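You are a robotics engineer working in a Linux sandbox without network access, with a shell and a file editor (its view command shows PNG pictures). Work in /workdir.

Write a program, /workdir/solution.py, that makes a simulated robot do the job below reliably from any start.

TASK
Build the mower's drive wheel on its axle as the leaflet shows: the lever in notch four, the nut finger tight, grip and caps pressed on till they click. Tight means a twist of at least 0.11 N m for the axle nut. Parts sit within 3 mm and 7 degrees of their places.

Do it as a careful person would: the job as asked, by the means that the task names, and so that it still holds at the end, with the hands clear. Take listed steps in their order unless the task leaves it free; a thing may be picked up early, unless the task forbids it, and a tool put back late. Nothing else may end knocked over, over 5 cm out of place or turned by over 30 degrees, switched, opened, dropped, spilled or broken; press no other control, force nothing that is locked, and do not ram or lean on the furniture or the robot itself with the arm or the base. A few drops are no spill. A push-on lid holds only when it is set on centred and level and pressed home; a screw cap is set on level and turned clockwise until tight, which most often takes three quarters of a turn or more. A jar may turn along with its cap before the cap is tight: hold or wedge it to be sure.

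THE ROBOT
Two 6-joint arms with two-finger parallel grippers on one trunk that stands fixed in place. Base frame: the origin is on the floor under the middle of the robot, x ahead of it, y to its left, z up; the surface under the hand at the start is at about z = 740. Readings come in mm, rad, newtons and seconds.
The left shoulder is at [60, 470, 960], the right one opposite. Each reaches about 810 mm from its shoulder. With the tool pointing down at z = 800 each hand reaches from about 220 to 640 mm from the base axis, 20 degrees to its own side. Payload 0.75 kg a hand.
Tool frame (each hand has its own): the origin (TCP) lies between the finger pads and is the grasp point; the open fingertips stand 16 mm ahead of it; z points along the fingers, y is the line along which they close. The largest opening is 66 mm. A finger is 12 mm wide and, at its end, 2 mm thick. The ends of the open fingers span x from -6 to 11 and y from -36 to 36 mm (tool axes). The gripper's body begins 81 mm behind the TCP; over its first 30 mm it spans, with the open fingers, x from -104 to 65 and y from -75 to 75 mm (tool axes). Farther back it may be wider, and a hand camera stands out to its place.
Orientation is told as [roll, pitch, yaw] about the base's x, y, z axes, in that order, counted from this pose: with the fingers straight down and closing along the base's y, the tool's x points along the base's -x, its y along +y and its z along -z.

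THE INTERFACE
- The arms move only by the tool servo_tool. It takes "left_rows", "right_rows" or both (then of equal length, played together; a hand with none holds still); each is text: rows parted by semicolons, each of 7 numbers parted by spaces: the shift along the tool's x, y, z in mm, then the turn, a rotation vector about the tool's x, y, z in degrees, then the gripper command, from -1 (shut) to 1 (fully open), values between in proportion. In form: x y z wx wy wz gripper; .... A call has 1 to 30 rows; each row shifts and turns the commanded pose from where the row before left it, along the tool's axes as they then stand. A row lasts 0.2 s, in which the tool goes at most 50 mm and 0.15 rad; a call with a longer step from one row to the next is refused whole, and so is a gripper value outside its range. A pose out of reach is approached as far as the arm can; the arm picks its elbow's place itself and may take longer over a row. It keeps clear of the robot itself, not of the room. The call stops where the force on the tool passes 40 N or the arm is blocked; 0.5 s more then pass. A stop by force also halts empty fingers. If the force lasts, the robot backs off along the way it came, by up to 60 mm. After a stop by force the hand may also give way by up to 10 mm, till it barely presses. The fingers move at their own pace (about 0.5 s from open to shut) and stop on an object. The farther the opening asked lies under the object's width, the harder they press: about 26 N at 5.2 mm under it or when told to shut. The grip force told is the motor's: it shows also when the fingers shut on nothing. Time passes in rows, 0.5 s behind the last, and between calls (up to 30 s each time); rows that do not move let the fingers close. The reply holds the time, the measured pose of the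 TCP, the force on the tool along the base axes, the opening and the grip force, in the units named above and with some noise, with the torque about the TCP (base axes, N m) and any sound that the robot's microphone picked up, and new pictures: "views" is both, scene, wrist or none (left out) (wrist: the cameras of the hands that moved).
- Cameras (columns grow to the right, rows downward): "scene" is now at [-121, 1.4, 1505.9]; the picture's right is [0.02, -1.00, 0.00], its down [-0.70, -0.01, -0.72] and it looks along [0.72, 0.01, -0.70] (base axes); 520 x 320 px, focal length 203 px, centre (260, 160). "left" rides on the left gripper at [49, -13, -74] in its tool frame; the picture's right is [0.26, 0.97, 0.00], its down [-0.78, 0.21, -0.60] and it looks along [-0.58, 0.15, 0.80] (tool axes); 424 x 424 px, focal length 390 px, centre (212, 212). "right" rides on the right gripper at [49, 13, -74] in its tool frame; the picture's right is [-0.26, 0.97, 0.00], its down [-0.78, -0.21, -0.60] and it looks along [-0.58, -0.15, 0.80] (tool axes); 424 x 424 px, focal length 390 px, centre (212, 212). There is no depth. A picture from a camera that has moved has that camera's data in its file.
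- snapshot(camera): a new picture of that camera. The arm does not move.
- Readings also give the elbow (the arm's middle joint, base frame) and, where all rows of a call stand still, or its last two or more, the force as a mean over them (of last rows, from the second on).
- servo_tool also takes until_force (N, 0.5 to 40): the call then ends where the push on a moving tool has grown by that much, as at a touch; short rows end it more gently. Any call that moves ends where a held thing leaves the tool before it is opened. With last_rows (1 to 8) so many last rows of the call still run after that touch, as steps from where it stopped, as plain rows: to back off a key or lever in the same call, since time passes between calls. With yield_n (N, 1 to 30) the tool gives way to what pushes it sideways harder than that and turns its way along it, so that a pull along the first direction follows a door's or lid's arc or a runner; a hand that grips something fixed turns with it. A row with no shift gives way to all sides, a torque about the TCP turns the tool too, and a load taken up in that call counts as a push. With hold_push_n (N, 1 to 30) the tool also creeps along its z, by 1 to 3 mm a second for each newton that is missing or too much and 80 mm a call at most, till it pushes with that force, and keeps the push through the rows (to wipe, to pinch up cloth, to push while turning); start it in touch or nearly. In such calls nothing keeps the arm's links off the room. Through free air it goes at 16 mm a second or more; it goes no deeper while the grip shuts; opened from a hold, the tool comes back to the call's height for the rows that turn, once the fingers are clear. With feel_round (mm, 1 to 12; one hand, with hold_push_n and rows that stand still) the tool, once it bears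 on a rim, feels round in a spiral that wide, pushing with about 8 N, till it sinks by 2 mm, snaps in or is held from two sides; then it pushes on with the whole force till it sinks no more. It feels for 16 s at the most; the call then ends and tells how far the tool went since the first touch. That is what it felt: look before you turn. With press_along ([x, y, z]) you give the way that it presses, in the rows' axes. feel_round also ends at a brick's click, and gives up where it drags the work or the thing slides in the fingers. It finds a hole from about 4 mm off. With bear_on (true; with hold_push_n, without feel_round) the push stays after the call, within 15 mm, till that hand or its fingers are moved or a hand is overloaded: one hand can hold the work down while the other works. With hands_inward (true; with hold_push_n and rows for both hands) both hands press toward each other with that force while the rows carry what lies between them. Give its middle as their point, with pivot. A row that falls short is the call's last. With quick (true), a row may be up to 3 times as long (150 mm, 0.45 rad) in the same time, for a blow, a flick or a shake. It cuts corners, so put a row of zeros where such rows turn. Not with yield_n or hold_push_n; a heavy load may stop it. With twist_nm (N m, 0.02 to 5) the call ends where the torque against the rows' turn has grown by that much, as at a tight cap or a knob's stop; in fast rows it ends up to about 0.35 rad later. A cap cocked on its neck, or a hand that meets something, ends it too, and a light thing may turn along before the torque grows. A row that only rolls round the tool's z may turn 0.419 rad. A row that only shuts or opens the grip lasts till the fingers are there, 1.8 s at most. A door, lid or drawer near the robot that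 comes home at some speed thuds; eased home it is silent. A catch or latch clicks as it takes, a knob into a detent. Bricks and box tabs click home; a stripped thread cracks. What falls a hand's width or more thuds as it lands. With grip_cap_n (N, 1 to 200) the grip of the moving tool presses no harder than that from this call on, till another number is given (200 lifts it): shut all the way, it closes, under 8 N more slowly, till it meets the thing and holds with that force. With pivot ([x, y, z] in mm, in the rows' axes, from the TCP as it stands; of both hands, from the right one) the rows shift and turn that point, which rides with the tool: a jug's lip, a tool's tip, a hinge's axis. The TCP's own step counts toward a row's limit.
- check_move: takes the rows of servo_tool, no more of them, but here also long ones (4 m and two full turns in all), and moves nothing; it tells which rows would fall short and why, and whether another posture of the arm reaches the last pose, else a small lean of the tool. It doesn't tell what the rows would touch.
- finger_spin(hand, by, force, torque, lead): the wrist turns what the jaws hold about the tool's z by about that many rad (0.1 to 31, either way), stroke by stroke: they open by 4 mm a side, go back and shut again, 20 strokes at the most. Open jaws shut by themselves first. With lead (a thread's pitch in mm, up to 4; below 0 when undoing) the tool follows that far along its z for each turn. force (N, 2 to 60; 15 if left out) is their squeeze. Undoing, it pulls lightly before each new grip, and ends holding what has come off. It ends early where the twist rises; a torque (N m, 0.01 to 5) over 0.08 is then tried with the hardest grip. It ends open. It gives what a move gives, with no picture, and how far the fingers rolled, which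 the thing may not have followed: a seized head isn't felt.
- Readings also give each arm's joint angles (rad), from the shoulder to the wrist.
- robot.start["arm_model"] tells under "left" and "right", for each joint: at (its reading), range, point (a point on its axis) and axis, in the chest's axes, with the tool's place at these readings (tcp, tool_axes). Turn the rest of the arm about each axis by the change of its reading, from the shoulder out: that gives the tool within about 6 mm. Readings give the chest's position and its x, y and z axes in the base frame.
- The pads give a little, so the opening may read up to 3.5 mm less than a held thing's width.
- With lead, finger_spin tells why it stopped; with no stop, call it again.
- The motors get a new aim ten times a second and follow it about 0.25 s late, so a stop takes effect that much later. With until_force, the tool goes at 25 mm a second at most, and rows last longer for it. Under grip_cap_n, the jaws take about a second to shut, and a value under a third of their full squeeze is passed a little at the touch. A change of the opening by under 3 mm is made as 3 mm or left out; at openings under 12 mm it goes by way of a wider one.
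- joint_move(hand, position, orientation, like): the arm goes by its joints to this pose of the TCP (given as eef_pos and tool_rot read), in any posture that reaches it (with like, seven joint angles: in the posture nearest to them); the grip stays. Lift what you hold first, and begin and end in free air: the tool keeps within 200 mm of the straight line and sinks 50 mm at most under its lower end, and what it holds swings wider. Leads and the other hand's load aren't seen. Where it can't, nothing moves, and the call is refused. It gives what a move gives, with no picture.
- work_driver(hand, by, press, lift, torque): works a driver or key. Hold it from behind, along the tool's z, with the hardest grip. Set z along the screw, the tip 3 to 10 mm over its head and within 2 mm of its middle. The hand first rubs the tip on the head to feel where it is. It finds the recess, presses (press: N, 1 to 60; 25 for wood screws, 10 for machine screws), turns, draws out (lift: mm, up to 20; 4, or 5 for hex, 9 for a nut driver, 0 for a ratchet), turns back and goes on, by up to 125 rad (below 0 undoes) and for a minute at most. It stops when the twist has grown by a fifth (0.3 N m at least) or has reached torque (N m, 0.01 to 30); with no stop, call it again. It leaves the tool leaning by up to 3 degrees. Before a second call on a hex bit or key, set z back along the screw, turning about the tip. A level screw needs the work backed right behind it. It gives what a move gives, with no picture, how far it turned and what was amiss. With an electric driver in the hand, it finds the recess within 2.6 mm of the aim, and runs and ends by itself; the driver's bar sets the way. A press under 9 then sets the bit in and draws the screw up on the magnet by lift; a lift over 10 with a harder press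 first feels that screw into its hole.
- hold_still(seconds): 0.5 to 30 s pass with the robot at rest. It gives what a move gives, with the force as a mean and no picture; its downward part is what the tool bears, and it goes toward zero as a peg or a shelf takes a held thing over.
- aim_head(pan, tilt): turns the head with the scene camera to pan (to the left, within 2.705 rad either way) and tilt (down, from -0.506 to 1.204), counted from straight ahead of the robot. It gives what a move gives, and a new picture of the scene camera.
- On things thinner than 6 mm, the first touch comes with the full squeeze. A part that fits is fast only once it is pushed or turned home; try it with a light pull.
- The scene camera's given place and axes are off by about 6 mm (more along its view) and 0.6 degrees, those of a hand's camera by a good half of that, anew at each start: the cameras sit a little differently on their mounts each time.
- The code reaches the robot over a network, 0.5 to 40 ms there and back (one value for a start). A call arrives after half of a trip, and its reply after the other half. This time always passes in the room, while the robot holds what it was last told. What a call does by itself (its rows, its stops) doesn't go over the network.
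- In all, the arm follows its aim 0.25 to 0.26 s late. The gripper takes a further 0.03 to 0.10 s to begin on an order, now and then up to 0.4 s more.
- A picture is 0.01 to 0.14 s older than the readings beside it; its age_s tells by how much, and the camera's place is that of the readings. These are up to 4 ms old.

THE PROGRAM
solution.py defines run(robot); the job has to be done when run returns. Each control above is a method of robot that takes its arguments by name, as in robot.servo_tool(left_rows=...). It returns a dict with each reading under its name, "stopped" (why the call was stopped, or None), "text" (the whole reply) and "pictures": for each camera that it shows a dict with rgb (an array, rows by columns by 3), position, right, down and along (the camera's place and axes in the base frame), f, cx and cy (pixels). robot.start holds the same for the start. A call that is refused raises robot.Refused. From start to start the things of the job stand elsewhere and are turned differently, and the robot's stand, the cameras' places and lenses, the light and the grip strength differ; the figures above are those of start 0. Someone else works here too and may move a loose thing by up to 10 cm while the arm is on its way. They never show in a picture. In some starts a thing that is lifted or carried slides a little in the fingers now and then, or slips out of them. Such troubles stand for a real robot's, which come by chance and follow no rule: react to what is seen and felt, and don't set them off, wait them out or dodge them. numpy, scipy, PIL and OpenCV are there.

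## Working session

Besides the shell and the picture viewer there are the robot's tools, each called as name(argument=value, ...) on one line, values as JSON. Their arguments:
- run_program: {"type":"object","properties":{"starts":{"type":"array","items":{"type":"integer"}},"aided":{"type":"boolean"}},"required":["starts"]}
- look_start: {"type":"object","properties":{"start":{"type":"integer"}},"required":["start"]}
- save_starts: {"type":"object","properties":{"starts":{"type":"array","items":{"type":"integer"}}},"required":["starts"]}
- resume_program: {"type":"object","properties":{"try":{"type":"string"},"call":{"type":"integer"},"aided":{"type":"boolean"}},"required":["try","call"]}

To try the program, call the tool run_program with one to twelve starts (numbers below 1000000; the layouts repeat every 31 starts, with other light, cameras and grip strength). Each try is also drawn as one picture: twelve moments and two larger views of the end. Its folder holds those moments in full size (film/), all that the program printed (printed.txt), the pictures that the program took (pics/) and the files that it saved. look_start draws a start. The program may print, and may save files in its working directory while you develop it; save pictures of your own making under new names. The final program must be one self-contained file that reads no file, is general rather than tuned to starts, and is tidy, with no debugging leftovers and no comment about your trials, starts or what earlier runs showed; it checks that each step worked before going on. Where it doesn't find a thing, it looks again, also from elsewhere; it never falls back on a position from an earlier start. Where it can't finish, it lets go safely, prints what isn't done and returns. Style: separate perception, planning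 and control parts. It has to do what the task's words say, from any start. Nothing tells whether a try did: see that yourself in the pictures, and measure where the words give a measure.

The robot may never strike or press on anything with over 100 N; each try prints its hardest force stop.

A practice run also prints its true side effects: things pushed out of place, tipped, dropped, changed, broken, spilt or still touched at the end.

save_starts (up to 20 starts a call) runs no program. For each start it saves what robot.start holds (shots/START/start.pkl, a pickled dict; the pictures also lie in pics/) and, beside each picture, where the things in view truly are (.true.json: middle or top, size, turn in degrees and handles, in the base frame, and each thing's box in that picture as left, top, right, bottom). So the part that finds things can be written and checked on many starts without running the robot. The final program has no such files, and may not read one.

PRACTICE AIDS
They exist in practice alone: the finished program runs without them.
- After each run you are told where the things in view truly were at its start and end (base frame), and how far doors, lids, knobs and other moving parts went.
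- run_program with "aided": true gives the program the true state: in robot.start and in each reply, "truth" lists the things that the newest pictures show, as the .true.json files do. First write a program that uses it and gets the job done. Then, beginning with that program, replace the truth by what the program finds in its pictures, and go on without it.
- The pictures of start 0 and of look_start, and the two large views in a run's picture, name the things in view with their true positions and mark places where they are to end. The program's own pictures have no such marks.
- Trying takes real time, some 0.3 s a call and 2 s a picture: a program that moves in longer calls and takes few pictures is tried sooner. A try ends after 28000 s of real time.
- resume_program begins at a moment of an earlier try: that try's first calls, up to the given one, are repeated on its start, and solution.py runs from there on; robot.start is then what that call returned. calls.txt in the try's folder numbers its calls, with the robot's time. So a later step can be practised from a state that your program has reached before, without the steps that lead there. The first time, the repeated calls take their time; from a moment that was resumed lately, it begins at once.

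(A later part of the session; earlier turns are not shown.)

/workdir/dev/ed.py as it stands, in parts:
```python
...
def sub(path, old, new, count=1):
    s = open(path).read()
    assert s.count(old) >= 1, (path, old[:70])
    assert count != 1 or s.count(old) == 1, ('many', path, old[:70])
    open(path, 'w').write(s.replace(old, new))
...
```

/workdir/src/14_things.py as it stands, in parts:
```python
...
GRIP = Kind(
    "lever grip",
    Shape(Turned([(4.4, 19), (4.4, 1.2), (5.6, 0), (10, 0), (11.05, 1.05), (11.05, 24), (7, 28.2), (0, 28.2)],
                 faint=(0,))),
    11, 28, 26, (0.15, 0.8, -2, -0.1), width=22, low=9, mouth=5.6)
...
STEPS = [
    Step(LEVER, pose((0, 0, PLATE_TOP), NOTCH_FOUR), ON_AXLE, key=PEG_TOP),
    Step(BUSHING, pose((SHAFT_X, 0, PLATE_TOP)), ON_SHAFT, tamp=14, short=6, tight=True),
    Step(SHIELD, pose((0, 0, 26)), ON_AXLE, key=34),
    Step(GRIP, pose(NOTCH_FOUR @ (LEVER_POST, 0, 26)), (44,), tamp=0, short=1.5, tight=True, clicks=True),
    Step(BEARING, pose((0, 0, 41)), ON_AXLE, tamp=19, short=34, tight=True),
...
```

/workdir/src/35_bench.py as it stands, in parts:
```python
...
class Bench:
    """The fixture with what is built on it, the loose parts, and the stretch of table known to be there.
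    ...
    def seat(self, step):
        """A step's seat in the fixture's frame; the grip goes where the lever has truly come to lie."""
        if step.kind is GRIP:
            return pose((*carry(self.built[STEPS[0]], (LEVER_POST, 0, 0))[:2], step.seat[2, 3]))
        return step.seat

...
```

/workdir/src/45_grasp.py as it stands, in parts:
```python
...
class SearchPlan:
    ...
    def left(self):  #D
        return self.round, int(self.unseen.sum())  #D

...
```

run_program(starts=[188,189,199,206], aided=false)

```text
start 188: the program ran to its end; ended at 1715 s after 833 calls; force stops 1, the hardest at 44 N; side effects: none; picture: runs/042_start188/film.png
truly, at the start (base frame, mm): bronze bushing middle [414.0, 77.0, 748.0], turned -166.0 degrees; height lever middle [593.0, 45.0, 753.0], turned 98.0 degrees; dust shield middle [415.0, -423.0, 747.0], turned 85.0 degrees; ball bearing middle [364.0, 25.0, 744.0], turned 3.0 degrees; ball bearing middle [339.0, -40.0, 744.0], turned -6.0 degrees; spacer sleeve middle [436.0, 401.0, 750.0], turned -64.0 degrees; drive wheel middle [438.0, 216.0, 763.0], turned 167.0 degrees; lever grip middle [332.0, -548.0, 751.0], turned -14.0 degrees; hub cap middle [645.0, -261.0, 758.0], turned -76.0 degrees
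truly, at the end (base frame, mm): height lever middle [432.0, -127.0, 771.0], turned -107.0 degrees; ball bearing middle [450.0, -65.0, 814.0], turned -7.0 degrees; drive wheel middle [450.0, -65.0, 793.0], turned 37.0 degrees; steel washer middle [450.0, -65.0, 820.0], turned 62.0 degrees; lever grip middle [413.0, -192.0, 780.0], turned 137.0 degrees; axle nut middle [450.0, -65.0, 827.0], turned 100.0 degrees; hub cap middle [450.0, -65.0, 822.0], turned -46.0 degrees; sump cover middle [352.0, -764.0, 766.0], turned -90.0 degrees; crank gear middle [500.0, -670.0, 751.0], turned -55.0 degrees; drive pulley middle [575.0, -665.0, 749.0], turned -90.0 degrees
the height lever sits askew in the fingers
The wheel is built.

start 189: the program ran to its end; ended at 1521 s after 754 calls; force stops 0; side effects: none; picture: runs/042_start189/film.png
truly, at the start (base frame, mm): bronze bushing middle [458.0, -300.0, 748.0], turned -77.0 degrees; height lever middle [402.0, -586.0, 753.0], turned 28.0 degrees; dust shield middle [572.0, -351.0, 747.0], turned -67.0 degrees; pinion gear middle [358.0, -471.0, 747.0], turned -13.0 degrees; ball bearing middle [329.0, -269.0, 744.0], turned -112.0 degrees; ball bearing middle [407.0, 55.0, 744.0], turned 113.0 degrees; spacer sleeve middle [272.0, -130.0, 750.0], turned -5.0 degrees; drive wheel middle [574.0, 174.0, 763.0], turned -175.0 degrees; steel washer middle [300.0, 205.0, 755.0], turned -90.0 degrees; lever grip middle [459.0, -446.0, 751.0], turned 49.0 degrees; axle nut middle [391.0, 99.0, 745.0], turned 167.0 degrees; hub cap middle [594.0, -205.0, 758.0], turned 138.0 degrees
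truly, at the end (base frame, mm): height lever middle [432.0, -226.0, 771.0], turned -107.0 degrees; drive wheel middle [450.0, -165.0, 793.0], turned -161.0 degrees; lever grip middle [413.0, -291.0, 780.0], turned 124.0 degrees; hub cap middle [450.0, -165.0, 822.0], turned 141.0 degrees
The wheel is built.

start 199: the program ran to its end; ended at 1596 s after 797 calls; force stops 2, the hardest at 42 N; side effects: none; picture: runs/042_start199/film.png
truly, at the start (base frame, mm): height lever middle [311.0, -216.0, 753.0], turned 129.0 degrees; dust shield middle [477.0, -394.0, 747.0], turned 166.0 degrees; pinion gear middle [319.0, -493.0, 747.0], turned -36.0 degrees; ball bearing middle [234.0, 66.0, 744.0], turned -128.0 degrees; ball bearing middle [350.0, 95.0, 744.0], turned 80.0 degrees; drive wheel middle [485.0, 216.0, 763.0], turned 96.0 degrees; lever grip middle [579.0, -545.0, 751.0], turned -145.0 degrees; pinion cap middle [689.0, -321.0, 744.0], turned 131.0 degrees; axle nut middle [405.0, 77.0, 745.0], turned 23.0 degrees; hub cap middle [414.0, 1.0, 758.0], turned -45.0 degrees
truly, at the end (base frame, mm): height lever middle [382.0, -177.0, 771.0], turned -106.0 degrees; ball bearing middle [400.0, -115.0, 814.0], turned -153.0 degrees; drive wheel middle [400.0, -115.0, 793.0], turned 157.0 degrees; steel washer middle [400.0, -115.0, 820.0], turned 37.0 degrees; lever grip middle [364.0, -242.0, 780.0], turned -52.0 degrees; axle nut middle [400.0, -115.0, 827.0], turned 170.0 degrees; hub cap middle [400.0, -115.0, 822.0], turned -86.0 degrees; crank gear middle [450.0, -720.0, 751.0], turned -55.0 degrees; sump cover middle [302.0, -814.0, 766.0], turned -90.0 degrees; drive pulley middle [525.0, -715.0, 749.0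], turned -90.0 degrees
the lever grip is not where it was
The wheel is built.

start 206: the program ran to its end; ended at 1587 s after 806 calls; force stops 0; side effects: none; picture: runs/042_start206/film.png
truly, at the start (base frame, mm): bronze bushing middle [391.0, -185.0, 748.0], turned 179.0 degrees; height lever middle [624.0, -351.0, 753.0], turned -49.0 degrees; dust shield middle [581.0, -637.0, 747.0], turned -120.0 degrees; bronze washer middle [355.0, -450.0, 755.0], turned -90.0 degrees; pinion gear middle [422.0, -524.0, 747.0], turned -35.0 degrees; ball bearing middle [397.0, -6.0, 744.0], turned 103.0 degrees; ball bearing middle [385.0, -86.0, 744.0], turned 84.0 degrees; spacer sleeve middle [478.0, 305.0, 750.0], turned 9.0 degrees; drive wheel middle [567.0, 125.0, 763.0], turned 167.0 degrees; steel washer middle [350.0, 205.0, 755.0], turned -90.0 degrees; lever grip middle [364.0, -567.0, 751.0], turned 133.0 degrees; pinion cap middle [691.0, -515.0, 744.0], turned -33.0 degrees; hub cap middle [617.0, -504.0, 758.0], turned -23.0 degrees
truly, at the end (base frame, mm): height lever middle [483.0, -227.0, 771.0], turned -106.0 degrees; drive wheel middle [500.0, -165.0, 793.0], turned 108.0 degrees; steel washer middle [500.0, -165.0, 820.0], turned -134.0 degrees; lever grip middle [465.0, -292.0, 780.0], turned 140.0 degrees; hub cap middle [500.0, -165.0, 822.0], turned 12.0 degrees
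The wheel is built.
```

```bash
cd /workdir && cp solution.py dev/final_042.py
grep -n "snap\|click" runs/042_start188/calls.txt | head; head -c 600 runs/042_start188/calls.txt
```

```text
1 1.3 s joint_move
2 2.0 s joint_move
3 5.9 s servo_tool
4 6.7 s joint_move
5 7.4 s joint_move
6 11.3 s servo_tool
7 12.6 s aim_head
8 14.1 s joint_move
9 19.6 s servo_tool
10 20.6 s joint_move
11 23.4 s servo_tool
12 24.4 s joint_move
13 27.1 s servo_tool
14 28.1 s joint_move
15 33.5 s servo_tool
16 34.6 s joint_move
17 40.1 s servo_tool
18 40.9 s joint_move
19 43.5 s servo_tool
20 44.3 s joint_move
21 46.9 s servo_tool
22 47.7 s joint_move
23 52.3 s servo_tool
24 53.2 s joint_move
25 59.7 s servo_tool
26 62.8 s servo_tool
27 63.6 s joint_move
28 69.1 s servo_tool
29 70.1 s joint_move
30 73.3
```

View /workdir/runs/042_start188/film.png

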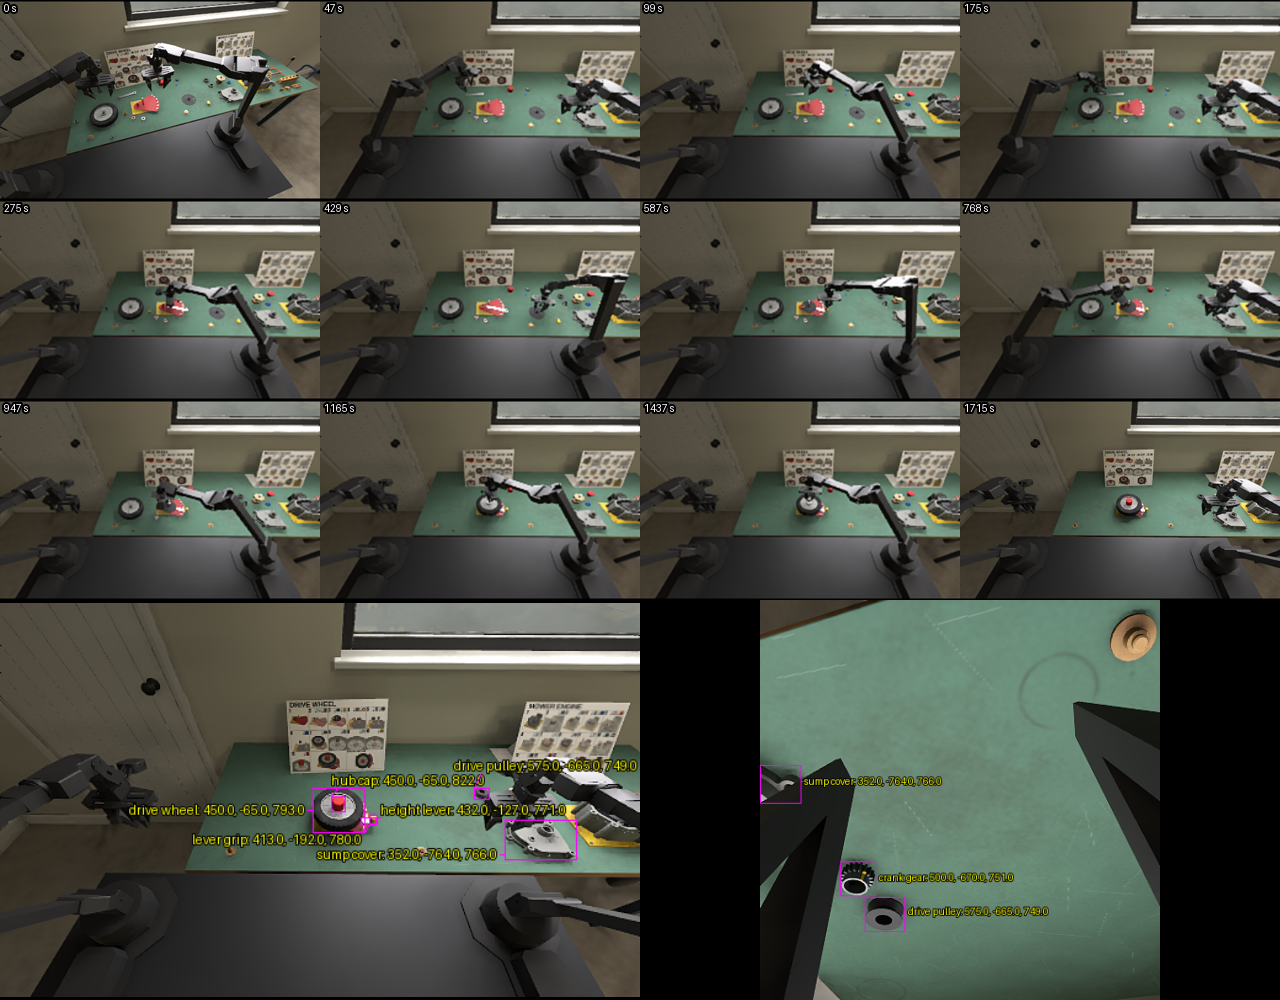

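run_program(starts=[21,22,23,24,25,26,27,28,29,30], aided=false)

```text
start 21: the program ran to its end; ended at 1587 s after 773 calls; force stops 2, the hardest at 53 N; side effects: none; picture: runs/043_start21/film.png
truly, at the start (base frame, mm): bronze bushing middle [524.0, -174.0, 748.0], turned -111.0 degrees; height lever middle [600.0, -367.0, 753.0], turned 85.0 degrees; dust shield middle [525.0, -539.0, 747.0], turned -26.0 degrees; bronze washer middle [305.0, -350.0, 755.0], turned -90.0 degrees; pinion gear middle [377.0, -462.0, 747.0], turned -138.0 degrees; ball bearing middle [294.0, -119.0, 744.0], turned -161.0 degrees; ball bearing middle [340.0, -65.0, 744.0], turned -115.0 degrees; spacer sleeve middle [282.0, 154.0, 750.0], turned -145.0 degrees; drive wheel middle [443.0, 178.0, 763.0], turned 87.0 degrees; steel washer middle [300.0, 305.0, 755.0], turned -90.0 degrees; lever grip middle [513.0, -310.0, 751.0], turned -57.0 degrees; pinion cap middle [652.0, -391.0, 744.0], turned 37.0 degrees; hub cap middle [311.0, -184.0, 758.0], turned -103.0 degrees
truly, at the end (base frame, mm): ball bearing middle [450.0, -65.0, 814.0], turned 131.0 degrees; drive wheel middle [450.0, -65.0, 793.0], turned 161.0 degrees; steel washer middle [450.0, -65.0, 820.0], turned 26.0 degrees; axle nut middle [450.0, -65.0, 827.0], turned 163.0 degrees; hub cap middle [450.0, -65.0, 822.0], turned 153.0 degrees; crank gear middle [500.0, -670.0, 751.0], turned -55.0 degrees; sump cover middle [352.0, -764.0, 766.0], turned -90.0 degrees; drive pulley middle [575.0, -665.0, 749.0], turned -90.0 degrees
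the dust shield is not where it was
The wheel is built.

start 22: the program ran to its end; ended at 1677 s after 832 calls; force stops 2, the hardest at 41 N; side effects: none; picture: runs/043_start22/film.png
truly, at the start (base frame, mm): bronze bushing middle [343.0, -99.0, 748.0], turned 132.0 degrees; height lever middle [603.0, -356.0, 753.0], turned 172.0 degrees; dust shield middle [416.0, -249.0, 747.0], turned -43.0 degrees; bronze washer middle [305.0, -350.0, 755.0], turned -90.0 degrees; pinion gear middle [454.0, -459.0, 747.0], turned 151.0 degrees; ball bearing middle [422.0, 375.0, 744.0], turned -165.0 degrees; ball bearing middle [331.0, -20.0, 744.0], turned -125.0 degrees; spacer sleeve middle [343.0, 156.0, 750.0], turned -122.0 degrees; drive wheel middle [501.0, 206.0, 763.0], turned -55.0 degrees; steel washer middle [300.0, 305.0, 755.0], turned -90.0 degrees; lever grip middle [594.0, -218.0, 751.0], turned -131.0 degrees; pinion cap middle [502.0, -420.0, 744.0], turned 120.0 degrees; hub cap middle [603.0, -35.0, 758.0], turned -47.0 degrees
truly, at the end (base frame, mm): height lever middle [433.0, -126.0, 771.0], turned -106.0 degrees; ball bearing middle [450.0, -65.0, 814.0], turned -46.0 degrees; drive wheel middle [450.0, -65.0, 793.0], turned -11.0 degrees; steel washer middle [450.0, -65.0, 820.0], turned 103.0 degrees; lever grip middle [414.0, -191.0, 780.0], turned 141.0 degrees; hub cap middle [450.0, -65.0, 822.0], turned 162.0 degrees; sump cover middle [352.0, -764.0, 766.0], turned -90.0 degrees; crank gear middle [500.0, -670.0, 751.0], turned -55.0 degrees; drive pulley middle [575.0, -665.0, 749.0], turned -90.0 degrees
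The wheel is built.

start 23: the program ran to its end; ended at 1583 s after 789 calls; force stops 1, the hardest at 41 N; side effects: none; picture: runs/043_start23/film.png
truly, at the start (base frame, mm): height lever middle [665.0, -456.0, 753.0], turned -94.0 degrees; dust shield middle [472.0, -335.0, 747.0], turned -46.0 degrees; pinion gear middle [355.0, -467.0, 747.0], turned -33.0 degrees; ball bearing middle [283.0, -162.0, 744.0], turned -116.0 degrees; ball bearing middle [285.0, 176.0, 744.0], turned 112.0 degrees; drive wheel middle [483.0, 244.0, 763.0], turned -119.0 degrees; lever grip middle [621.0, -284.0, 751.0], turned 125.0 degrees; pinion cap middle [347.0, -309.0, 744.0], turned -47.0 degrees; hub cap middle [581.0, -115.0, 758.0], turned -152.0 degrees
truly, at the end (base frame, mm): height lever middle [383.0, -177.0, 771.0], turned -106.0 degrees; ball bearing middle [400.0, -115.0, 814.0], turned 113.0 degrees; drive wheel middle [400.0, -115.0, 793.0], turned -53.0 degrees; steel washer middle [400.0, -115.0, 820.0], turned 63.0 degrees; lever grip middle [365.0, -242.0, 780.0], turned 118.0 degrees; axle nut middle [400.0, -115.0, 827.0], turned -112.0 degrees; hub cap middle [400.0, -115.0, 822.0], turned -143.0 degrees; crank gear middle [450.0, -720.0, 751.0], turned -55.0 degrees; sump cover middle [302.0, -814.0, 766.0], turned -90.0 degrees; camshaft middle [470.0, -810.0, 784.0], turned -140.0 degrees
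the lever grip is not in the fingers, which stand at 0 mm
The wheel is built.

start 24: the program ran to its end; ended at 1662 s after 815 calls; force stops 0; side effects: none; picture: runs/043_start24/film.png
truly, at the start (base frame, mm): bronze bushing middle [344.0, -125.0, 748.0], turned -177.0 degrees; height lever middle [352.0, -281.0, 753.0], turned -101.0 degrees; dust shield middle [688.0, -392.0, 747.0], turned -43.0 degrees; pinion gear middle [334.0, -574.0, 747.0], turned -52.0 degrees; ball bearing middle [344.0, -72.0, 744.0], turned -173.0 degrees; ball bearing middle [337.0, 15.0, 744.0], turned 8.0 degrees; spacer sleeve middle [387.0, -153.0, 750.0], turned -114.0 degrees; drive wheel middle [517.0, 127.0, 763.0], turned -6.0 degrees; steel washer middle [350.0, 255.0, 755.0], turned -90.0 degrees; lever grip middle [576.0, -277.0, 751.0], turned 162.0 degrees; axle nut middle [403.0, 267.0, 745.0], turned 176.0 degrees; hub cap middle [685.0, -212.0, 758.0], turned -103.0 degrees
truly, at the end (base frame, mm): ball bearing middle [500.0, -115.0, 814.0], turned 86.0 degrees; drive wheel middle [500.0, -115.0, 793.0], turned -33.0 degrees; steel washer middle [500.0, -115.0, 820.0], turned -46.0 degrees; lever grip middle [463.0, -241.0, 780.0], turned -41.0 degrees; axle nut middle [500.0, -115.0, 827.0], turned 166.0 degrees; hub cap middle [500.0, -115.0, 822.0], turned -74.0 degrees; sump cover middle [402.0, -814.0, 766.0], turned -90.0 degrees
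The wheel is built.

start 25: the program ran to its end; ended at 1572 s after 781 calls; force stops 0; side effects: none; picture: runs/043_start25/film.png
truly, at the start (base frame, mm): bronze bushing middle [550.0, -168.0, 748.0], turned -6.0 degrees; height lever middle [525.0, -465.0, 753.0], turned -31.0 degrees; dust shield middle [405.0, -240.0, 747.0], turned -88.0 degrees; pinion gear middle [287.0, -419.0, 747.0], turned 34.0 degrees; ball bearing middle [340.0, -76.0, 744.0], turned -166.0 degrees; ball bearing middle [382.0, 64.0, 744.0], turned -95.0 degrees; spacer sleeve middle [535.0, 339.0, 750.0], turned 52.0 degrees; drive wheel middle [495.0, 190.0, 763.0], turned -90.0 degrees; steel washer middle [300.0, 305.0, 755.0], turned -90.0 degrees; lever grip middle [287.0, -510.0, 751.0], turned 81.0 degrees; hub cap middle [634.0, -301.0, 758.0], turned -160.0 degrees
truly, at the end (base frame, mm): height lever middle [432.0, -126.0, 771.0], turned -106.0 degrees; ball bearing middle [450.0, -65.0, 814.0], turned -96.0 degrees; drive wheel middle [450.0, -65.0, 793.0], turned -26.0 degrees; steel washer middle [450.0, -65.0, 820.0], turned 51.0 degrees; lever grip middle [414.0, -191.0, 780.0], turned 117.0 degrees; hub cap middle [450.0, -65.0, 822.0], turned -129.0 degrees; sump cover middle [352.0, -764.0, 766.0], turned -90.0 degrees; crank gear middle [500.0, -670.0, 751.0], turned -55.0 degrees; camshaft middle [520.0, -760.0, 784.0], turned -140.0 degrees; drive pulley middle [575.0, -665.0, 749.0], turned -90.0 degrees
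The wheel is built.

start 26: the program ran to its end; ended at 1691 s after 825 calls; force stops 1, the hardest at 41 N; side effects: none; picture: runs/043_start26/film.png
truly, at the start (base frame, mm): bronze bushing middle [328.0, -452.0, 748.0], turned 43.0 degrees; height lever middle [604.0, -347.0, 753.0], turned -64.0 degrees; dust shield middle [457.0, -353.0, 747.0], turned -30.0 degrees; pinion gear middle [475.0, -544.0, 747.0], turned 174.0 degrees; ball bearing middle [371.0, -204.0, 744.0], turned 5.0 degrees; ball bearing middle [382.0, 109.0, 744.0], turned -178.0 degrees; drive wheel middle [595.0, 283.0, 763.0], turned -11.0 degrees; pinion cap middle [494.0, -246.0, 744.0], turned -117.0 degrees; hub cap middle [325.0, -121.0, 758.0], turned -101.0 degrees
truly, at the end (base frame, mm): ball bearing middle [450.0, -65.0, 814.0], turned -93.0 degrees; drive wheel middle [450.0, -65.0, 793.0], turned 8.0 degrees; steel washer middle [450.0, -65.0, 820.0], turned 41.0 degrees; axle nut middle [450.0, -65.0, 827.0], turned -75.0 degrees; hub cap middle [450.0, -65.0, 822.0], turned -113.0 degrees; sump cover middle [352.0, -764.0, 766.0], turned -90.0 degrees; crank gear middle [500.0, -670.0, 751.0], turned -55.0 degrees; camshaft middle [520.0, -760.0, 784.0], turned -140.0 degrees; drive pulley middle [575.0, -665.0, 749.0], turned -90.0 degrees
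the height lever is not in the fingers, which stand at 0 mm
the pinion gear is not in the fingers, which stand at 0 mm
The wheel is built.

start 27: the program ran to its end; ended at 1618 s after 789 calls; force stops 0; side effects: none; picture: runs/043_start27/film.png
truly, at the start (base frame, mm): bronze bushing middle [373.0, -434.0, 748.0], turned -58.0 degrees; height lever middle [526.0, -410.0, 753.0], turned 10.0 degrees; dust shield middle [224.0, -79.0, 747.0], turned -60.0 degrees; bronze washer middle [255.0, -300.0, 755.0], turned -90.0 degrees; pinion gear middle [229.0, -215.0, 747.0], turned -116.0 degrees; ball bearing middle [515.0, -8.0, 744.0], turned 134.0 degrees; ball bearing middle [283.0, 190.0, 744.0], turned 119.0 degrees; spacer sleeve middle [461.0, 114.0, 750.0], turned 42.0 degrees; drive wheel middle [513.0, 290.0, 763.0], turned -99.0 degrees; lever grip middle [283.0, -194.0, 751.0], turned 56.0 degrees; axle nut middle [391.0, 125.0, 745.0], turned 15.0 degrees; hub cap middle [482.0, -228.0, 758.0], turned 1.0 degrees
truly, at the end (base frame, mm): height lever middle [382.0, -77.0, 771.0], turned -106.0 degrees; ball bearing middle [400.0, -15.0, 814.0], turned 52.0 degrees; drive wheel middle [400.0, -15.0, 793.0], turned -7.0 degrees; steel washer middle [400.0, -15.0, 820.0], turned -4.0 degrees; lever grip middle [364.0, -142.0, 780.0], turned 113.0 degrees; axle nut middle [400.0, -15.0, 827.0], turned -164.0 degrees; hub cap middle [400.0, -15.0, 822.0], turned -97.0 degrees; crank gear middle [450.0, -620.0, 751.0], turned -55.0 degrees; sump cover middle [302.0, -714.0, 766.0], turned -90.0 degrees; camshaft middle [470.0, -710.0, 784.0], turned -140.0 degrees; drive pulley middle [525.0, -615.0, 749.0],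 turned -90.0 degrees
The wheel is built.

start 28: the program crashed; ended at 146 s after 60 calls; force stops 0; side effects: none; picture: runs/043_start28/film.png
truly, at the start (base frame, mm): bronze bushing middle [496.0, -494.0, 748.0], turned -173.0 degrees; height lever middle [660.0, -231.0, 753.0], turned 109.0 degrees; dust shield middle [392.0, -548.0, 747.0], turned -168.0 degrees; pinion gear middle [346.0, -192.0, 747.0], turned -152.0 degrees; ball bearing middle [378.0, -1.0, 744.0], turned 94.0 degrees; ball bearing middle [425.0, 340.0, 744.0], turned -69.0 degrees; spacer sleeve middle [408.0, 171.0, 750.0], turned 165.0 degrees; drive wheel middle [567.0, 146.0, 763.0], turned 39.0 degrees; steel washer middle [350.0, 255.0, 755.0], turned -90.0 degrees; lever grip middle [439.0, -267.0, 751.0], turned -82.0 degrees; pinion cap middle [519.0, -289.0, 744.0], turned -154.0 degrees; axle nut middle [327.0, 298.0, 745.0], turned 177.0 degrees; hub cap middle [642.0, -69.0, 758.0], turned -11.0 degrees
truly, at the end (base frame, mm): bronze bushing middle [496.0, -494.0, 748.0], turned -173.0 degrees; height lever middle [660.0, -231.0, 753.0], turned 109.0 degrees; dust shield middle [392.0, -548.0, 747.0], turned -168.0 degrees; bronze washer middle [355.0, -400.0, 755.0], turned -90.0 degrees; pinion gear middle [346.0, -192.0, 747.0], turned -152.0 degrees; ball bearing middle [378.0, -1.0, 744.0], turned 94.0 degrees; ball bearing middle [425.0, 340.0, 744.0], turned -69.0 degrees; spacer sleeve middle [408.0, 171.0, 750.0], turned 165.0 degrees; drive wheel middle [567.0, 146.0, 763.0], turned 39.0 degrees; steel washer middle [350.0, 255.0, 755.0], turned -90.0 degrees; lever grip middle [439.0, -267.0, 751.0], turned -82.0 degrees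; pinion cap middle [519.0, -289.0, 744.0], turned -154.0 degrees; axle nut middle [327.0, 298.0, 745.0], turned 177.0 degrees; hub cap middle [642.0, -69.0, 758.0], turned -11.0 degrees; crank gear middle [550.0, -720.0, 751.0], turned -55.0 degrees; drive pulley middle [625.0, -715.0, 749.0], turned -90.0 degrees
Traceback (most recent call last):
  File "solution.py", line 3059, in run
    job.build(left[0])
    ~~~~~~~~~^^^^^^^^^
  File "solution.py", line 3014, in build
    self.fetch(step)
    ~~~~~~~~~~^^^^^^
  File "solution.py", line 2937, in fetch
    self.clear_way(step)
    ~~~~~~~~~~~~~~^^^^^^
  File "solution.py", line 2931, in clear_way
    self.shift(*self.plan(later, [part], coming))
                ~~~~~~~~~^^^^^^^^^^^^^^^^^^^^^^^
  File "solution.py", line 2898, in plan
    plans = [(part, next_move(self.linkages, self.bench, part, step, keep_off)) for part in parts]
                    ~~~~~~~~~^^^^^^^^^^^^^^^^^^^^^^^^^^^^^^^^^^^^^^^^^^^^^^^^^
  File "solution.py", line 1793, in next_move
    seat = shifted(bench.fixture.pose @ bench.seat(step), step.short * UP)
                                        ~~~~~~~~~~^^^^^^
  File "solution.py", line 1361, in seat
    return pose((*carry(self.built[STEPS[0]], (LEVER_POST, 0, 0))[:2], step.seat[2, 3]))
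                        ~~~~~~~~~~^^^^^^^^^^
KeyError: Step(kind=Kind(name='height lever', shape=<<run_path>.Shape object at 0x7f58d0356490>, radius=143, height=26, level=7.6, tint=(0.05, 0.45, -0.1, 0.35), width=18.1, low=1.0, at=20, sides=2, period=6.283185307179586, reversible=False, mouth=0.0, bulk=[<<run_path>.Round object at 0x7f58d15432f0>, <<run_path>.Block object at 0x7f58d1552e00>, <<run_path>.Round object at 0x7f58d036a5f0>]), seat=array([[ 0.9612617 ,  0.27563736,  0.        ,  0.        ],
       [-0.27563736,  0.9612617 ,  0.        ,  0.        ],
       [ 0.        ,  0.        ,  1.        , 18.        ],
       [ 0.        ,  0.        ,  0.        ,  1.        ]]), ledges=(95.2, 80.0), key=27.1, tamp=None, short=0.0, tight=False, clicks=False)

start 29: the program ran to its end; ended at 1592 s after 815 calls; force stops 1, the hardest at 42 N; side effects: none; picture: runs/043_start29/film.png
truly, at the start (base frame, mm): bronze bushing middle [573.0, -204.0, 748.0], turned 29.0 degrees; height lever middle [641.0, -538.0, 753.0], turned -153.0 degrees; dust shield middle [449.0, -466.0, 747.0], turned 99.0 degrees; pinion gear middle [313.0, -554.0, 747.0], turned -79.0 degrees; ball bearing middle [355.0, 16.0, 744.0], turned 91.0 degrees; ball bearing middle [364.0, 276.0, 744.0], turned -41.0 degrees; spacer sleeve middle [257.0, 114.0, 750.0], turned -165.0 degrees; drive wheel middle [519.0, 150.0, 763.0], turned -19.0 degrees; steel washer middle [300.0, 255.0, 755.0], turned -90.0 degrees; lever grip middle [421.0, -325.0, 751.0], turned 149.0 degrees; pinion cap middle [572.0, -283.0, 744.0], turned -122.0 degrees; axle nut middle [397.0, 325.0, 745.0], turned -10.0 degrees; hub cap middle [340.0, -100.0, 758.0], turned 34.0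 degrees
truly, at the end (base frame, mm): height lever middle [432.0, -177.0, 771.0], turned -106.0 degrees; ball bearing middle [450.0, -115.0, 814.0], turned 130.0 degrees; drive wheel middle [450.0, -115.0, 793.0], turned -79.0 degrees; steel washer middle [450.0, -115.0, 820.0], turned 46.0 degrees; lever grip middle [413.0, -242.0, 780.0], turned 146.0 degrees; axle nut middle [450.0, -115.0, 827.0], turned 31.0 degrees; hub cap middle [450.0, -115.0, 822.0], turned 1.0 degrees; sump cover middle [352.0, -814.0, 766.0], turned -90.0 degrees
The wheel is built.

start 30: the program ran to its end; ended at 1611 s after 779 calls; force stops 1, the hardest at 40 N; side effects: none; picture: runs/043_start30/film.png
truly, at the start (base frame, mm): bronze bushing middle [480.0, -202.0, 748.0], turned -18.0 degrees; height lever middle [490.0, -373.0, 753.0], turned -161.0 degrees; dust shield middle [432.0, -537.0, 747.0], turned 143.0 degrees; pinion gear middle [696.0, -293.0, 747.0], turned -112.0 degrees; ball bearing middle [547.0, -5.0, 744.0], turned -29.0 degrees; ball bearing middle [364.0, -32.0, 744.0], turned -152.0 degrees; spacer sleeve middle [344.0, -140.0, 750.0], turned 16.0 degrees; drive wheel middle [557.0, 144.0, 763.0], turned 173.0 degrees; steel washer middle [300.0, 305.0, 755.0], turned -90.0 degrees; lever grip middle [344.0, -90.0, 751.0], turned 177.0 degrees; pinion cap middle [534.0, -172.0, 744.0], turned 96.0 degrees; hub cap middle [540.0, -275.0, 758.0], turned 149.0 degrees
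truly, at the end (base frame, mm): height lever middle [432.0, -127.0, 771.0], turned -106.0 degrees; ball bearing middle [450.0, -65.0, 814.0], turned 157.0 degrees; drive wheel middle [450.0, -65.0, 793.0], turned 168.0 degrees; steel washer middle [450.0, -65.0, 820.0], turned -121.0 degrees; lever grip middle [414.0, -192.0, 780.0], turned 117.0 degrees; axle nut middle [450.0, -65.0, 827.0], turned -160.0 degrees; hub cap middle [450.0, -65.0, 822.0], turned -75.0 degrees; sump cover middle [352.0, -764.0, 766.0], turned -90.0 degrees; crank gear middle [500.0, -670.0, 751.0], turned -55.0 degrees; camshaft middle [520.0, -760.0, 784.0], turned -140.0 degrees; drive pulley middle [575.0, -665.0, 749.0], turned -90.0 degrees
The wheel is built.
```

```bash
cd /workdir
python3 - <<'E'
exec(open('/workdir/dev/ed.py').read())
sub('src/35_bench.py','''        if step.kind is GRIP:
''','''        if step.kind is GRIP and STEPS[0] in self.built:
''')
E
cat dev/t4.py; cat dev/odd.py | head -60; ls dev; ls shots | tr '\n' ' '
```

```text
exec(open('/workdir/dev/chk.py').read())
from multiprocessing import Pool
def put(b,p,m): b.remove(p,True);q=Part(m.rest,m.target@inverse(m.rest.frame));b.parts.append(q);return q
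def one(d):
    run=d.split('/')[-1];sc=state(run);b=sc.bench;lk=[a.linkage for a in sc.rig.arms.values()];out=[];t0=time.time()
    for p in b.parts: p.failed_grasps=[]
    def clear(step,*stops):
        coming=[k.placed(T) for T in (b.fixture.pose@b.seat(step),*stops) for k in step.kind.bulk];txt=''
        for p in list(b.parts):
            if p.kind is not step.kind and in_the_way(lk,b,p,coming):
                m=next_move(lk,b,p,next(l for l in STEPS if l.kind is p.kind and l not in b.built),coming);txt+='[%s %s]'%(p.kind.name,m and round(m.cost))
                if m: put(b,p,m)
        return txt
    for i,step in enumerate(STEPS):
        txt=clear(step);parts=[p for p in b.parts if p.kind is step.kind]
        for k in range(4):
            plans=[(p,next_move(lk,b,p,step)) for p in parts];plans=[x for x in plans if x[1]]
            if not plans: txt+='NONE';p=parts[0];break
            p,m=min(plans,key=lambda x:x[1].cost)
            txt+='%s%d'%(m.side[0],abs(np.degrees(math.asin(m.grasp[2,0]))))+('' if k else '(%.0f)'%m.cost if m.cost>2 else '')
            if step.kind is WHEEL: txt+='{%.0f}'%held_out(lk[HANDS.index(m.side)],p.pose@m.frame@m.grasp)
            if step.kind is WHEEL and m.rest is None: txt+='<%.0f>'%held_out(lk[HANDS.index(m.side)],best_turn(lk[HANDS.index(m.side)],WHEEL,m.target,inverse(m.grasp),b.obstacles(p),80)@m.grasp)
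            if m.rest is None: break
            if step.kind is WHEEL: txt+=clear(step,m.target)
            p=put(b,p,m);parts=[p];txt+='>'
        b.remove(p,True);b.built[step]=b.seat(step)
        if step.tight:
            c=tamping_pose(lk,b,step,m.side);txt+='/'+('NONE' if c is None else '%s%d'%(c[0][0],abs(np.degrees(math.asin(c[1][2,0])))))
        if step.kind is NUT:
            s=best_sweep(lk,b,step,[]);txt+='/'+('NONE' if s is None else '%s%d:%d'%(s.side[0],np.degrees(s.lean),np.degrees(s.first-s.last)))
        out.append(txt)
    print(run[4:],' '.join(out),'%.0fs'%(time.time()-t0),flush=True)
Pool(2).map(one,[d for a in sys.argv[1:] for d in sorted(glob.glob('/workdir/runs/'+a))],1)
import sys;sys.path.insert(0,'/workdir/dev')
exec(open('/workdir/dev/chk.py').read())
def name(r): return ('stand' if r.stays else 'inv' if r.frame[2,2]<-.5 else 'side' if r.lying else 'up')+('%+d'%r.floor if r.floor else '')
# run, checkpoint, first call, last call, kind, true middle
CASES=[('032_start50',311,311,403,BEARING,(405,264,754)),('032_start50',621,621,851,GEAR,(353,-36,756)),('032_start63',294,294,398,BEARING,(475,379,754)),
 ('032_start63',811,811,924,GEAR,(337,-215,756)),('032_start63',991,991,1083,PINION_CAP,(349,-323,748)),('032_start68',573,573,700,GEAR,(453,43,756)),
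 ('032_start68',374,374,388,BEARING,(427,-319,754)),('032_start62',962,962,970,BEARING,(341,301,754)),('031_start45',522,536,602,BEARING,(554,125,754)),
 ('032_start62',280,280,288,GRIP,(528,-255,754)),('032_start65',234,234,244,GRIP,(270,104,754)),('032_start69',256,256,264,GRIP,(393,-66,754))]
def sights(case,most=5):
    run,n,a,b,kind,P=case;s=state(run,n);bench=s.bench;P=np.array(P,float);out=[]
    for part in [p for p in bench.parts if p.kind is kind and (norm(p.middle-P)<40 or run[:3]=='031')]: bench.remove(part)
    for c,side,v in views(run,s,a,b):
        uv=v.project(P)
        if v.framed(uv,25) and sample(v.openness,uv[None])[0]>15 and v.unhidden(P[None],bench.bodies())[0]: out.append((c,v))
    out=sorted(out,key=lambda o:norm(o[1].eye-P))[:most]
    return bench,kind,P,out
def crop(v,things,P,size=160):
    uv=v.project(P);r=int(32*v.focal/norm(v.eye-P));k=size/(2*r)
    M=np.array([[k,0,size/2-k*uv[0]],[0,k,size/2-k*uv[1]]]);im=cv2.warpAffine((255*(v.rgb[...,::-1]/255.)**.7).astype('u1'),M,(size,size),flags=cv2.INTER_CUBIC)
    for sh,T in things:
        for u,w in (v.project(carry(T,visible_edges(v,sh,T,pitch=4)[0]))-.5)@M[:,:2].T+M[:,2]:
            if 0<=u<size and 0<=w<size: im[int(w),int(u)]=(255,0,255)
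    return im
if __name__=='__main__':
  rows=[]
  for i in map(int,sys.argv[1:]):
    bench,kind,P,out=sights(CASES[i]);print(i,CASES[i][:2],kind.name);row=[]
    S=Search([kind],ways_to_lie([kind]),bench.obstacles())
    d=lambda f:(name(f.rest),round(float(f.score),2),round(f.fit.support,2),round(57.3*heading(f.fit.pose)))
    for c,v in out: S.scan(v)
    near=[f for f in S.finds if norm((carry(f.fit.pose,f.rest.middle)-P)[:2])<14];far=[f for f in S.finds if f not in near]
    best={}
    for f in sorted(near,key=lambda f:f.score): best[name(f.rest)]=f
    print('  ',[d(f) for f in best.values()],'false',[d(f)[:2] for f in sorted(far,key=lambda f:-f.score)[:2]])
    for f in sorted(best.values(),key=lambda f:-f.score)[:2]:
        cl=[examine(v,f.rest,f.fit.pose,14,least_share=0.3) for c,v in out];print('    check',name(f.rest),[round(float(g.score),2) for g in cl])
        row=row or [crop(v,[(g.rest.shape,g.fit.pose)],P) for g,(c,v) in zip(cl,out)]
    rows.append(np.hstack(row+[np.zeros((160,160,3),'u1')]*(8-len(row))))
  cv2.imwrite('/workdir/v/b.png',np.vstack(rows))
an1.py
an2.py
base.py
boards.pkl
chk.py
data9.py
det.py
devtail.py
ds.py
ed.py
err1.py
err2.py
exp1.py
exp2.py
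false.py
final_042.py
fix.pkl
fix2.pkl
fix3.pkl
fixposes.pkl
grav.py
grid.py
jj.py
lead.py
lead2.py
lead3.py
lg.py
lib.py
map.py
mb.py
mb2.py
mb3.py
mb4.py
mbf.py
mbp.py
mock.py
names.py
neg.py
neg2.py
neg3.py
odd.py
oor.py
opt.py
opt_odd.py
ortho.py
parts.pkl
picks.py
sc.py
sh.py
st.py
stiff.py
stiff2.py
t1.py
t2.py
t3.py
t4.py
t5.py
tr.py
tri.py
wh.py
wl.py
0 1 10 11 12 13 14 15 16 17 18 19 2 20 3 4 5 6 7 8 9 
```

```bash
cd /workdir && cat dev/chk.py; cat dev/mock.py | head -80; tail -32 dev/devtail.py; cat dev/opt_odd.py
```

```text
import sys;sys.path.insert(0,'/workdir/dev')
from lib import *
load();os.chdir('/tmp');exec(open('/workdir/dev/devtail.py').read())
def state(run,n=None):
    fs=sorted(glob.glob('/workdir/runs/%s/state_*.pkl'%run),key=lambda f:int(f.split('_')[-1][:-4]))
    s=restore(fs[0] if n is None else '/workdir/runs/%s/state_%d.pkl'%(run,n),None)
    return getattr(s,'scout',s)
def views(run,s,a,b):
    L=pickle.load(open('/workdir/runs/%s/log.pkl'%run,'rb'))
    for f in sorted(glob.glob('/workdir/runs/%s/pics/*.png'%run),key=lambda f:int(os.path.basename(f).split('_')[0])):
        k=int(os.path.basename(f).split('_')[0]);side=f.split('_')[-1][:-4]
        if side=='scene' or k<a-5 or k>b+60: continue
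        p=pic(f);arm=s.rig.arms[side]
        c=[(norm(carry(read_pose(L[n][2],side),(49,-13 if side=='left' else 13,-74))-p['position'])+.01*abs(n-k),n) for n in range(max(0,k-70),min(len(L),k+5)) if side+'_eef_pos' in L[n][2]]
        d,n=min(c)
        if d<12 and a<=n<=b: r=L[n][2];yield n,side,HandView(p,arm.gauge,arm.linkage.joints(read_pose(r,side)),r[side+'_gripper_width'])
exec(open('/workdir/dev/chk.py').read())
class Mock:
    class Refused(Exception): pass
    def __init__(s,rig,floor=0):
        s.rig=rig;s.r=dict(rig.reading);s.cmd={k:a.aim for k,a in rig.arms.items()};s.pics={k:a.gauge.picture for k,a in rig.arms.items()};s.n=0;s.width=17
    def out(s,side,pic=False,stop=None):
        a=s.rig.arms[side];q=a.linkage.joints(s.cmd[side]);T=a.linkage.tool(q-a.margins(q,a.way))
        R=T[:3,:3]@turn_y(math.pi);s.r=dict(s.r)
        s.r[side+'_eef_pos']=T[:3,3];s.r[side+'_tool_rot']=[math.atan2(R[2,1],R[2,2]),-math.asin(R[2,0]),math.atan2(R[1,0],R[0,0])]
        s.r['pictures']={side:s.pics[side]} if pic else {};s.r['stopped']=stop;s.r['text']='';s.r[side+'_mean force']=None;s.r[side+'_contact_force']=[0,0,0];_N[0]+=1;return s.r
    def servo_tool(s,left_rows=None,right_rows=None,views=None,**k):
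        side='left' if left_rows else 'right'
        for row in (left_rows or right_rows).split(';'):
            v=np.array(row.split(),float);assert np.isfinite(v).all();s.cmd[side]=s.cmd[side]@pose(v[:3],rotation(np.radians(v[3:6])))
            o=(v[6]+1)*33;s.r[side+'_gripper_width']=max(o,s.width)
        return s.out(side,bool(views))
    def joint_move(s,hand,position,orientation,like):
        s.cmd[hand]=read_pose({hand+'_eef_pos':position,hand+'_tool_rot':orientation},hand);return s.out(hand)
job=restore('/workdir/runs/022_start5/state_660.pkl',None);m=job.rig.robot=Mock(job.rig);b=job.bench
b.built[STEPS[12]]=pose((0,0,92));job.rig.reading['pictures']={}
print(job.screw(STEPS[12],[]))
m.width=0
for i in (13,3):
    b.built[STEPS[i]]=shifted(b.seat(STEPS[i]),3*UP);job.tamp(STEPS[i])
print(job.free_hand());job.hand=Hand(job.scout,'right',NUT);print(job.hand.let_go());job.scout.inspect(STEPS[12],.5);job.withdraw()
    if not PEEK: return
    old=hand.rig.reading;r=hand.rig.call('snapshot',camera=hand.arm.side);hand.rig.reading={**old,'pictures':r['pictures'],'truth':r.get('truth',[])}
    T=hand.part_pose;ts=[t for t in r.get('truth',[]) if t['name']==hand.kind.name]
    if ts:
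        t=min(ts,key=lambda t:norm(np.array(t['centre'])-T[:3,3]));note('      true',t['foot_top_z'][0]-740,'tilt',t['tilt'],'yaw',t['yaw'])
    v=hand.arm.view();show(v,[(hand.kind.shape,T)]);keep('peek',v,hand.kind,T,hand.bench,hand.rig);hand.rig.reading=old

ODD={}
def put(job,part,rest):
    b=job.bench;kind=part.kind;lk=job.linkages;others=b.obstacles(part)+(part.bulk if part.rest.stays else []);ways=[]
    srcs=sources_of(lk,part,kind,b.obstacles());rng=np.random.default_rng(_N[0])
    for T in free_places(b,rest,others,9 if rest.period==TURN else 24):
        stop=station(lk,kind,T@rest.frame,others+[k.placed(T) for k in rest.bulk],40,rest)
        for s in srcs: c,how=link(s,stop);ways.append((c+rng.random()*2,how,s,stop))
    cost,(arm,turn,lean),s,t=min(ways,key=lambda w:w[0])
    if not np.isfinite(cost): raise Trouble('meddle: no way')
    job.shift(part,Move(cost,HANDS[arm],kind,inverse(part.pose)@s.pose,grasp(kind,GRASP_TURNS[turn],GRASP_LEANS[lean]),t.pose,rest))
def meddle(job,step):
    key=round(job.bench.fixture.pose[0,3]+job.bench.fixture.pose[1,3])
    how=ODD(job,step) if callable(ODD) else None
    if not how: return
    b=job.bench;kind=step.kind;last=lambda:[p for p in b.parts if p.kind is kind][-1]
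    note('MEDDLE',kind.name,how)
    try:
        if not last().rest.lying: put(job,last(),on_side(kind))
        if how=='inv': put(job,last(),upside_down(kind))
        p=last();b.remove(p);near=p.middle
    except Lost as e: note('meddle lost',e);near=e.near
    except Trouble as e: note('meddle trouble',e);near=job.free_hand()
    truth(job.rig,kind.name);job.hand=None;checkpoint(job,'odd '+kind.name)
    if b.missing(): job.scout.hunt(near=near)
    note('MEDDLED')
PEEK=True
def ODD(job,step):
    r=int(LOG[0][2]['left_eef_pos'][0]*10)%5
    return [{},{},{4:'side',7:'side',8:'inv'},{3:'inv',8:'side',10:'side',11:'side'},{1:'side',6:'side',7:'side',13:'inv'}][r].get(STEPS.index(step))
```

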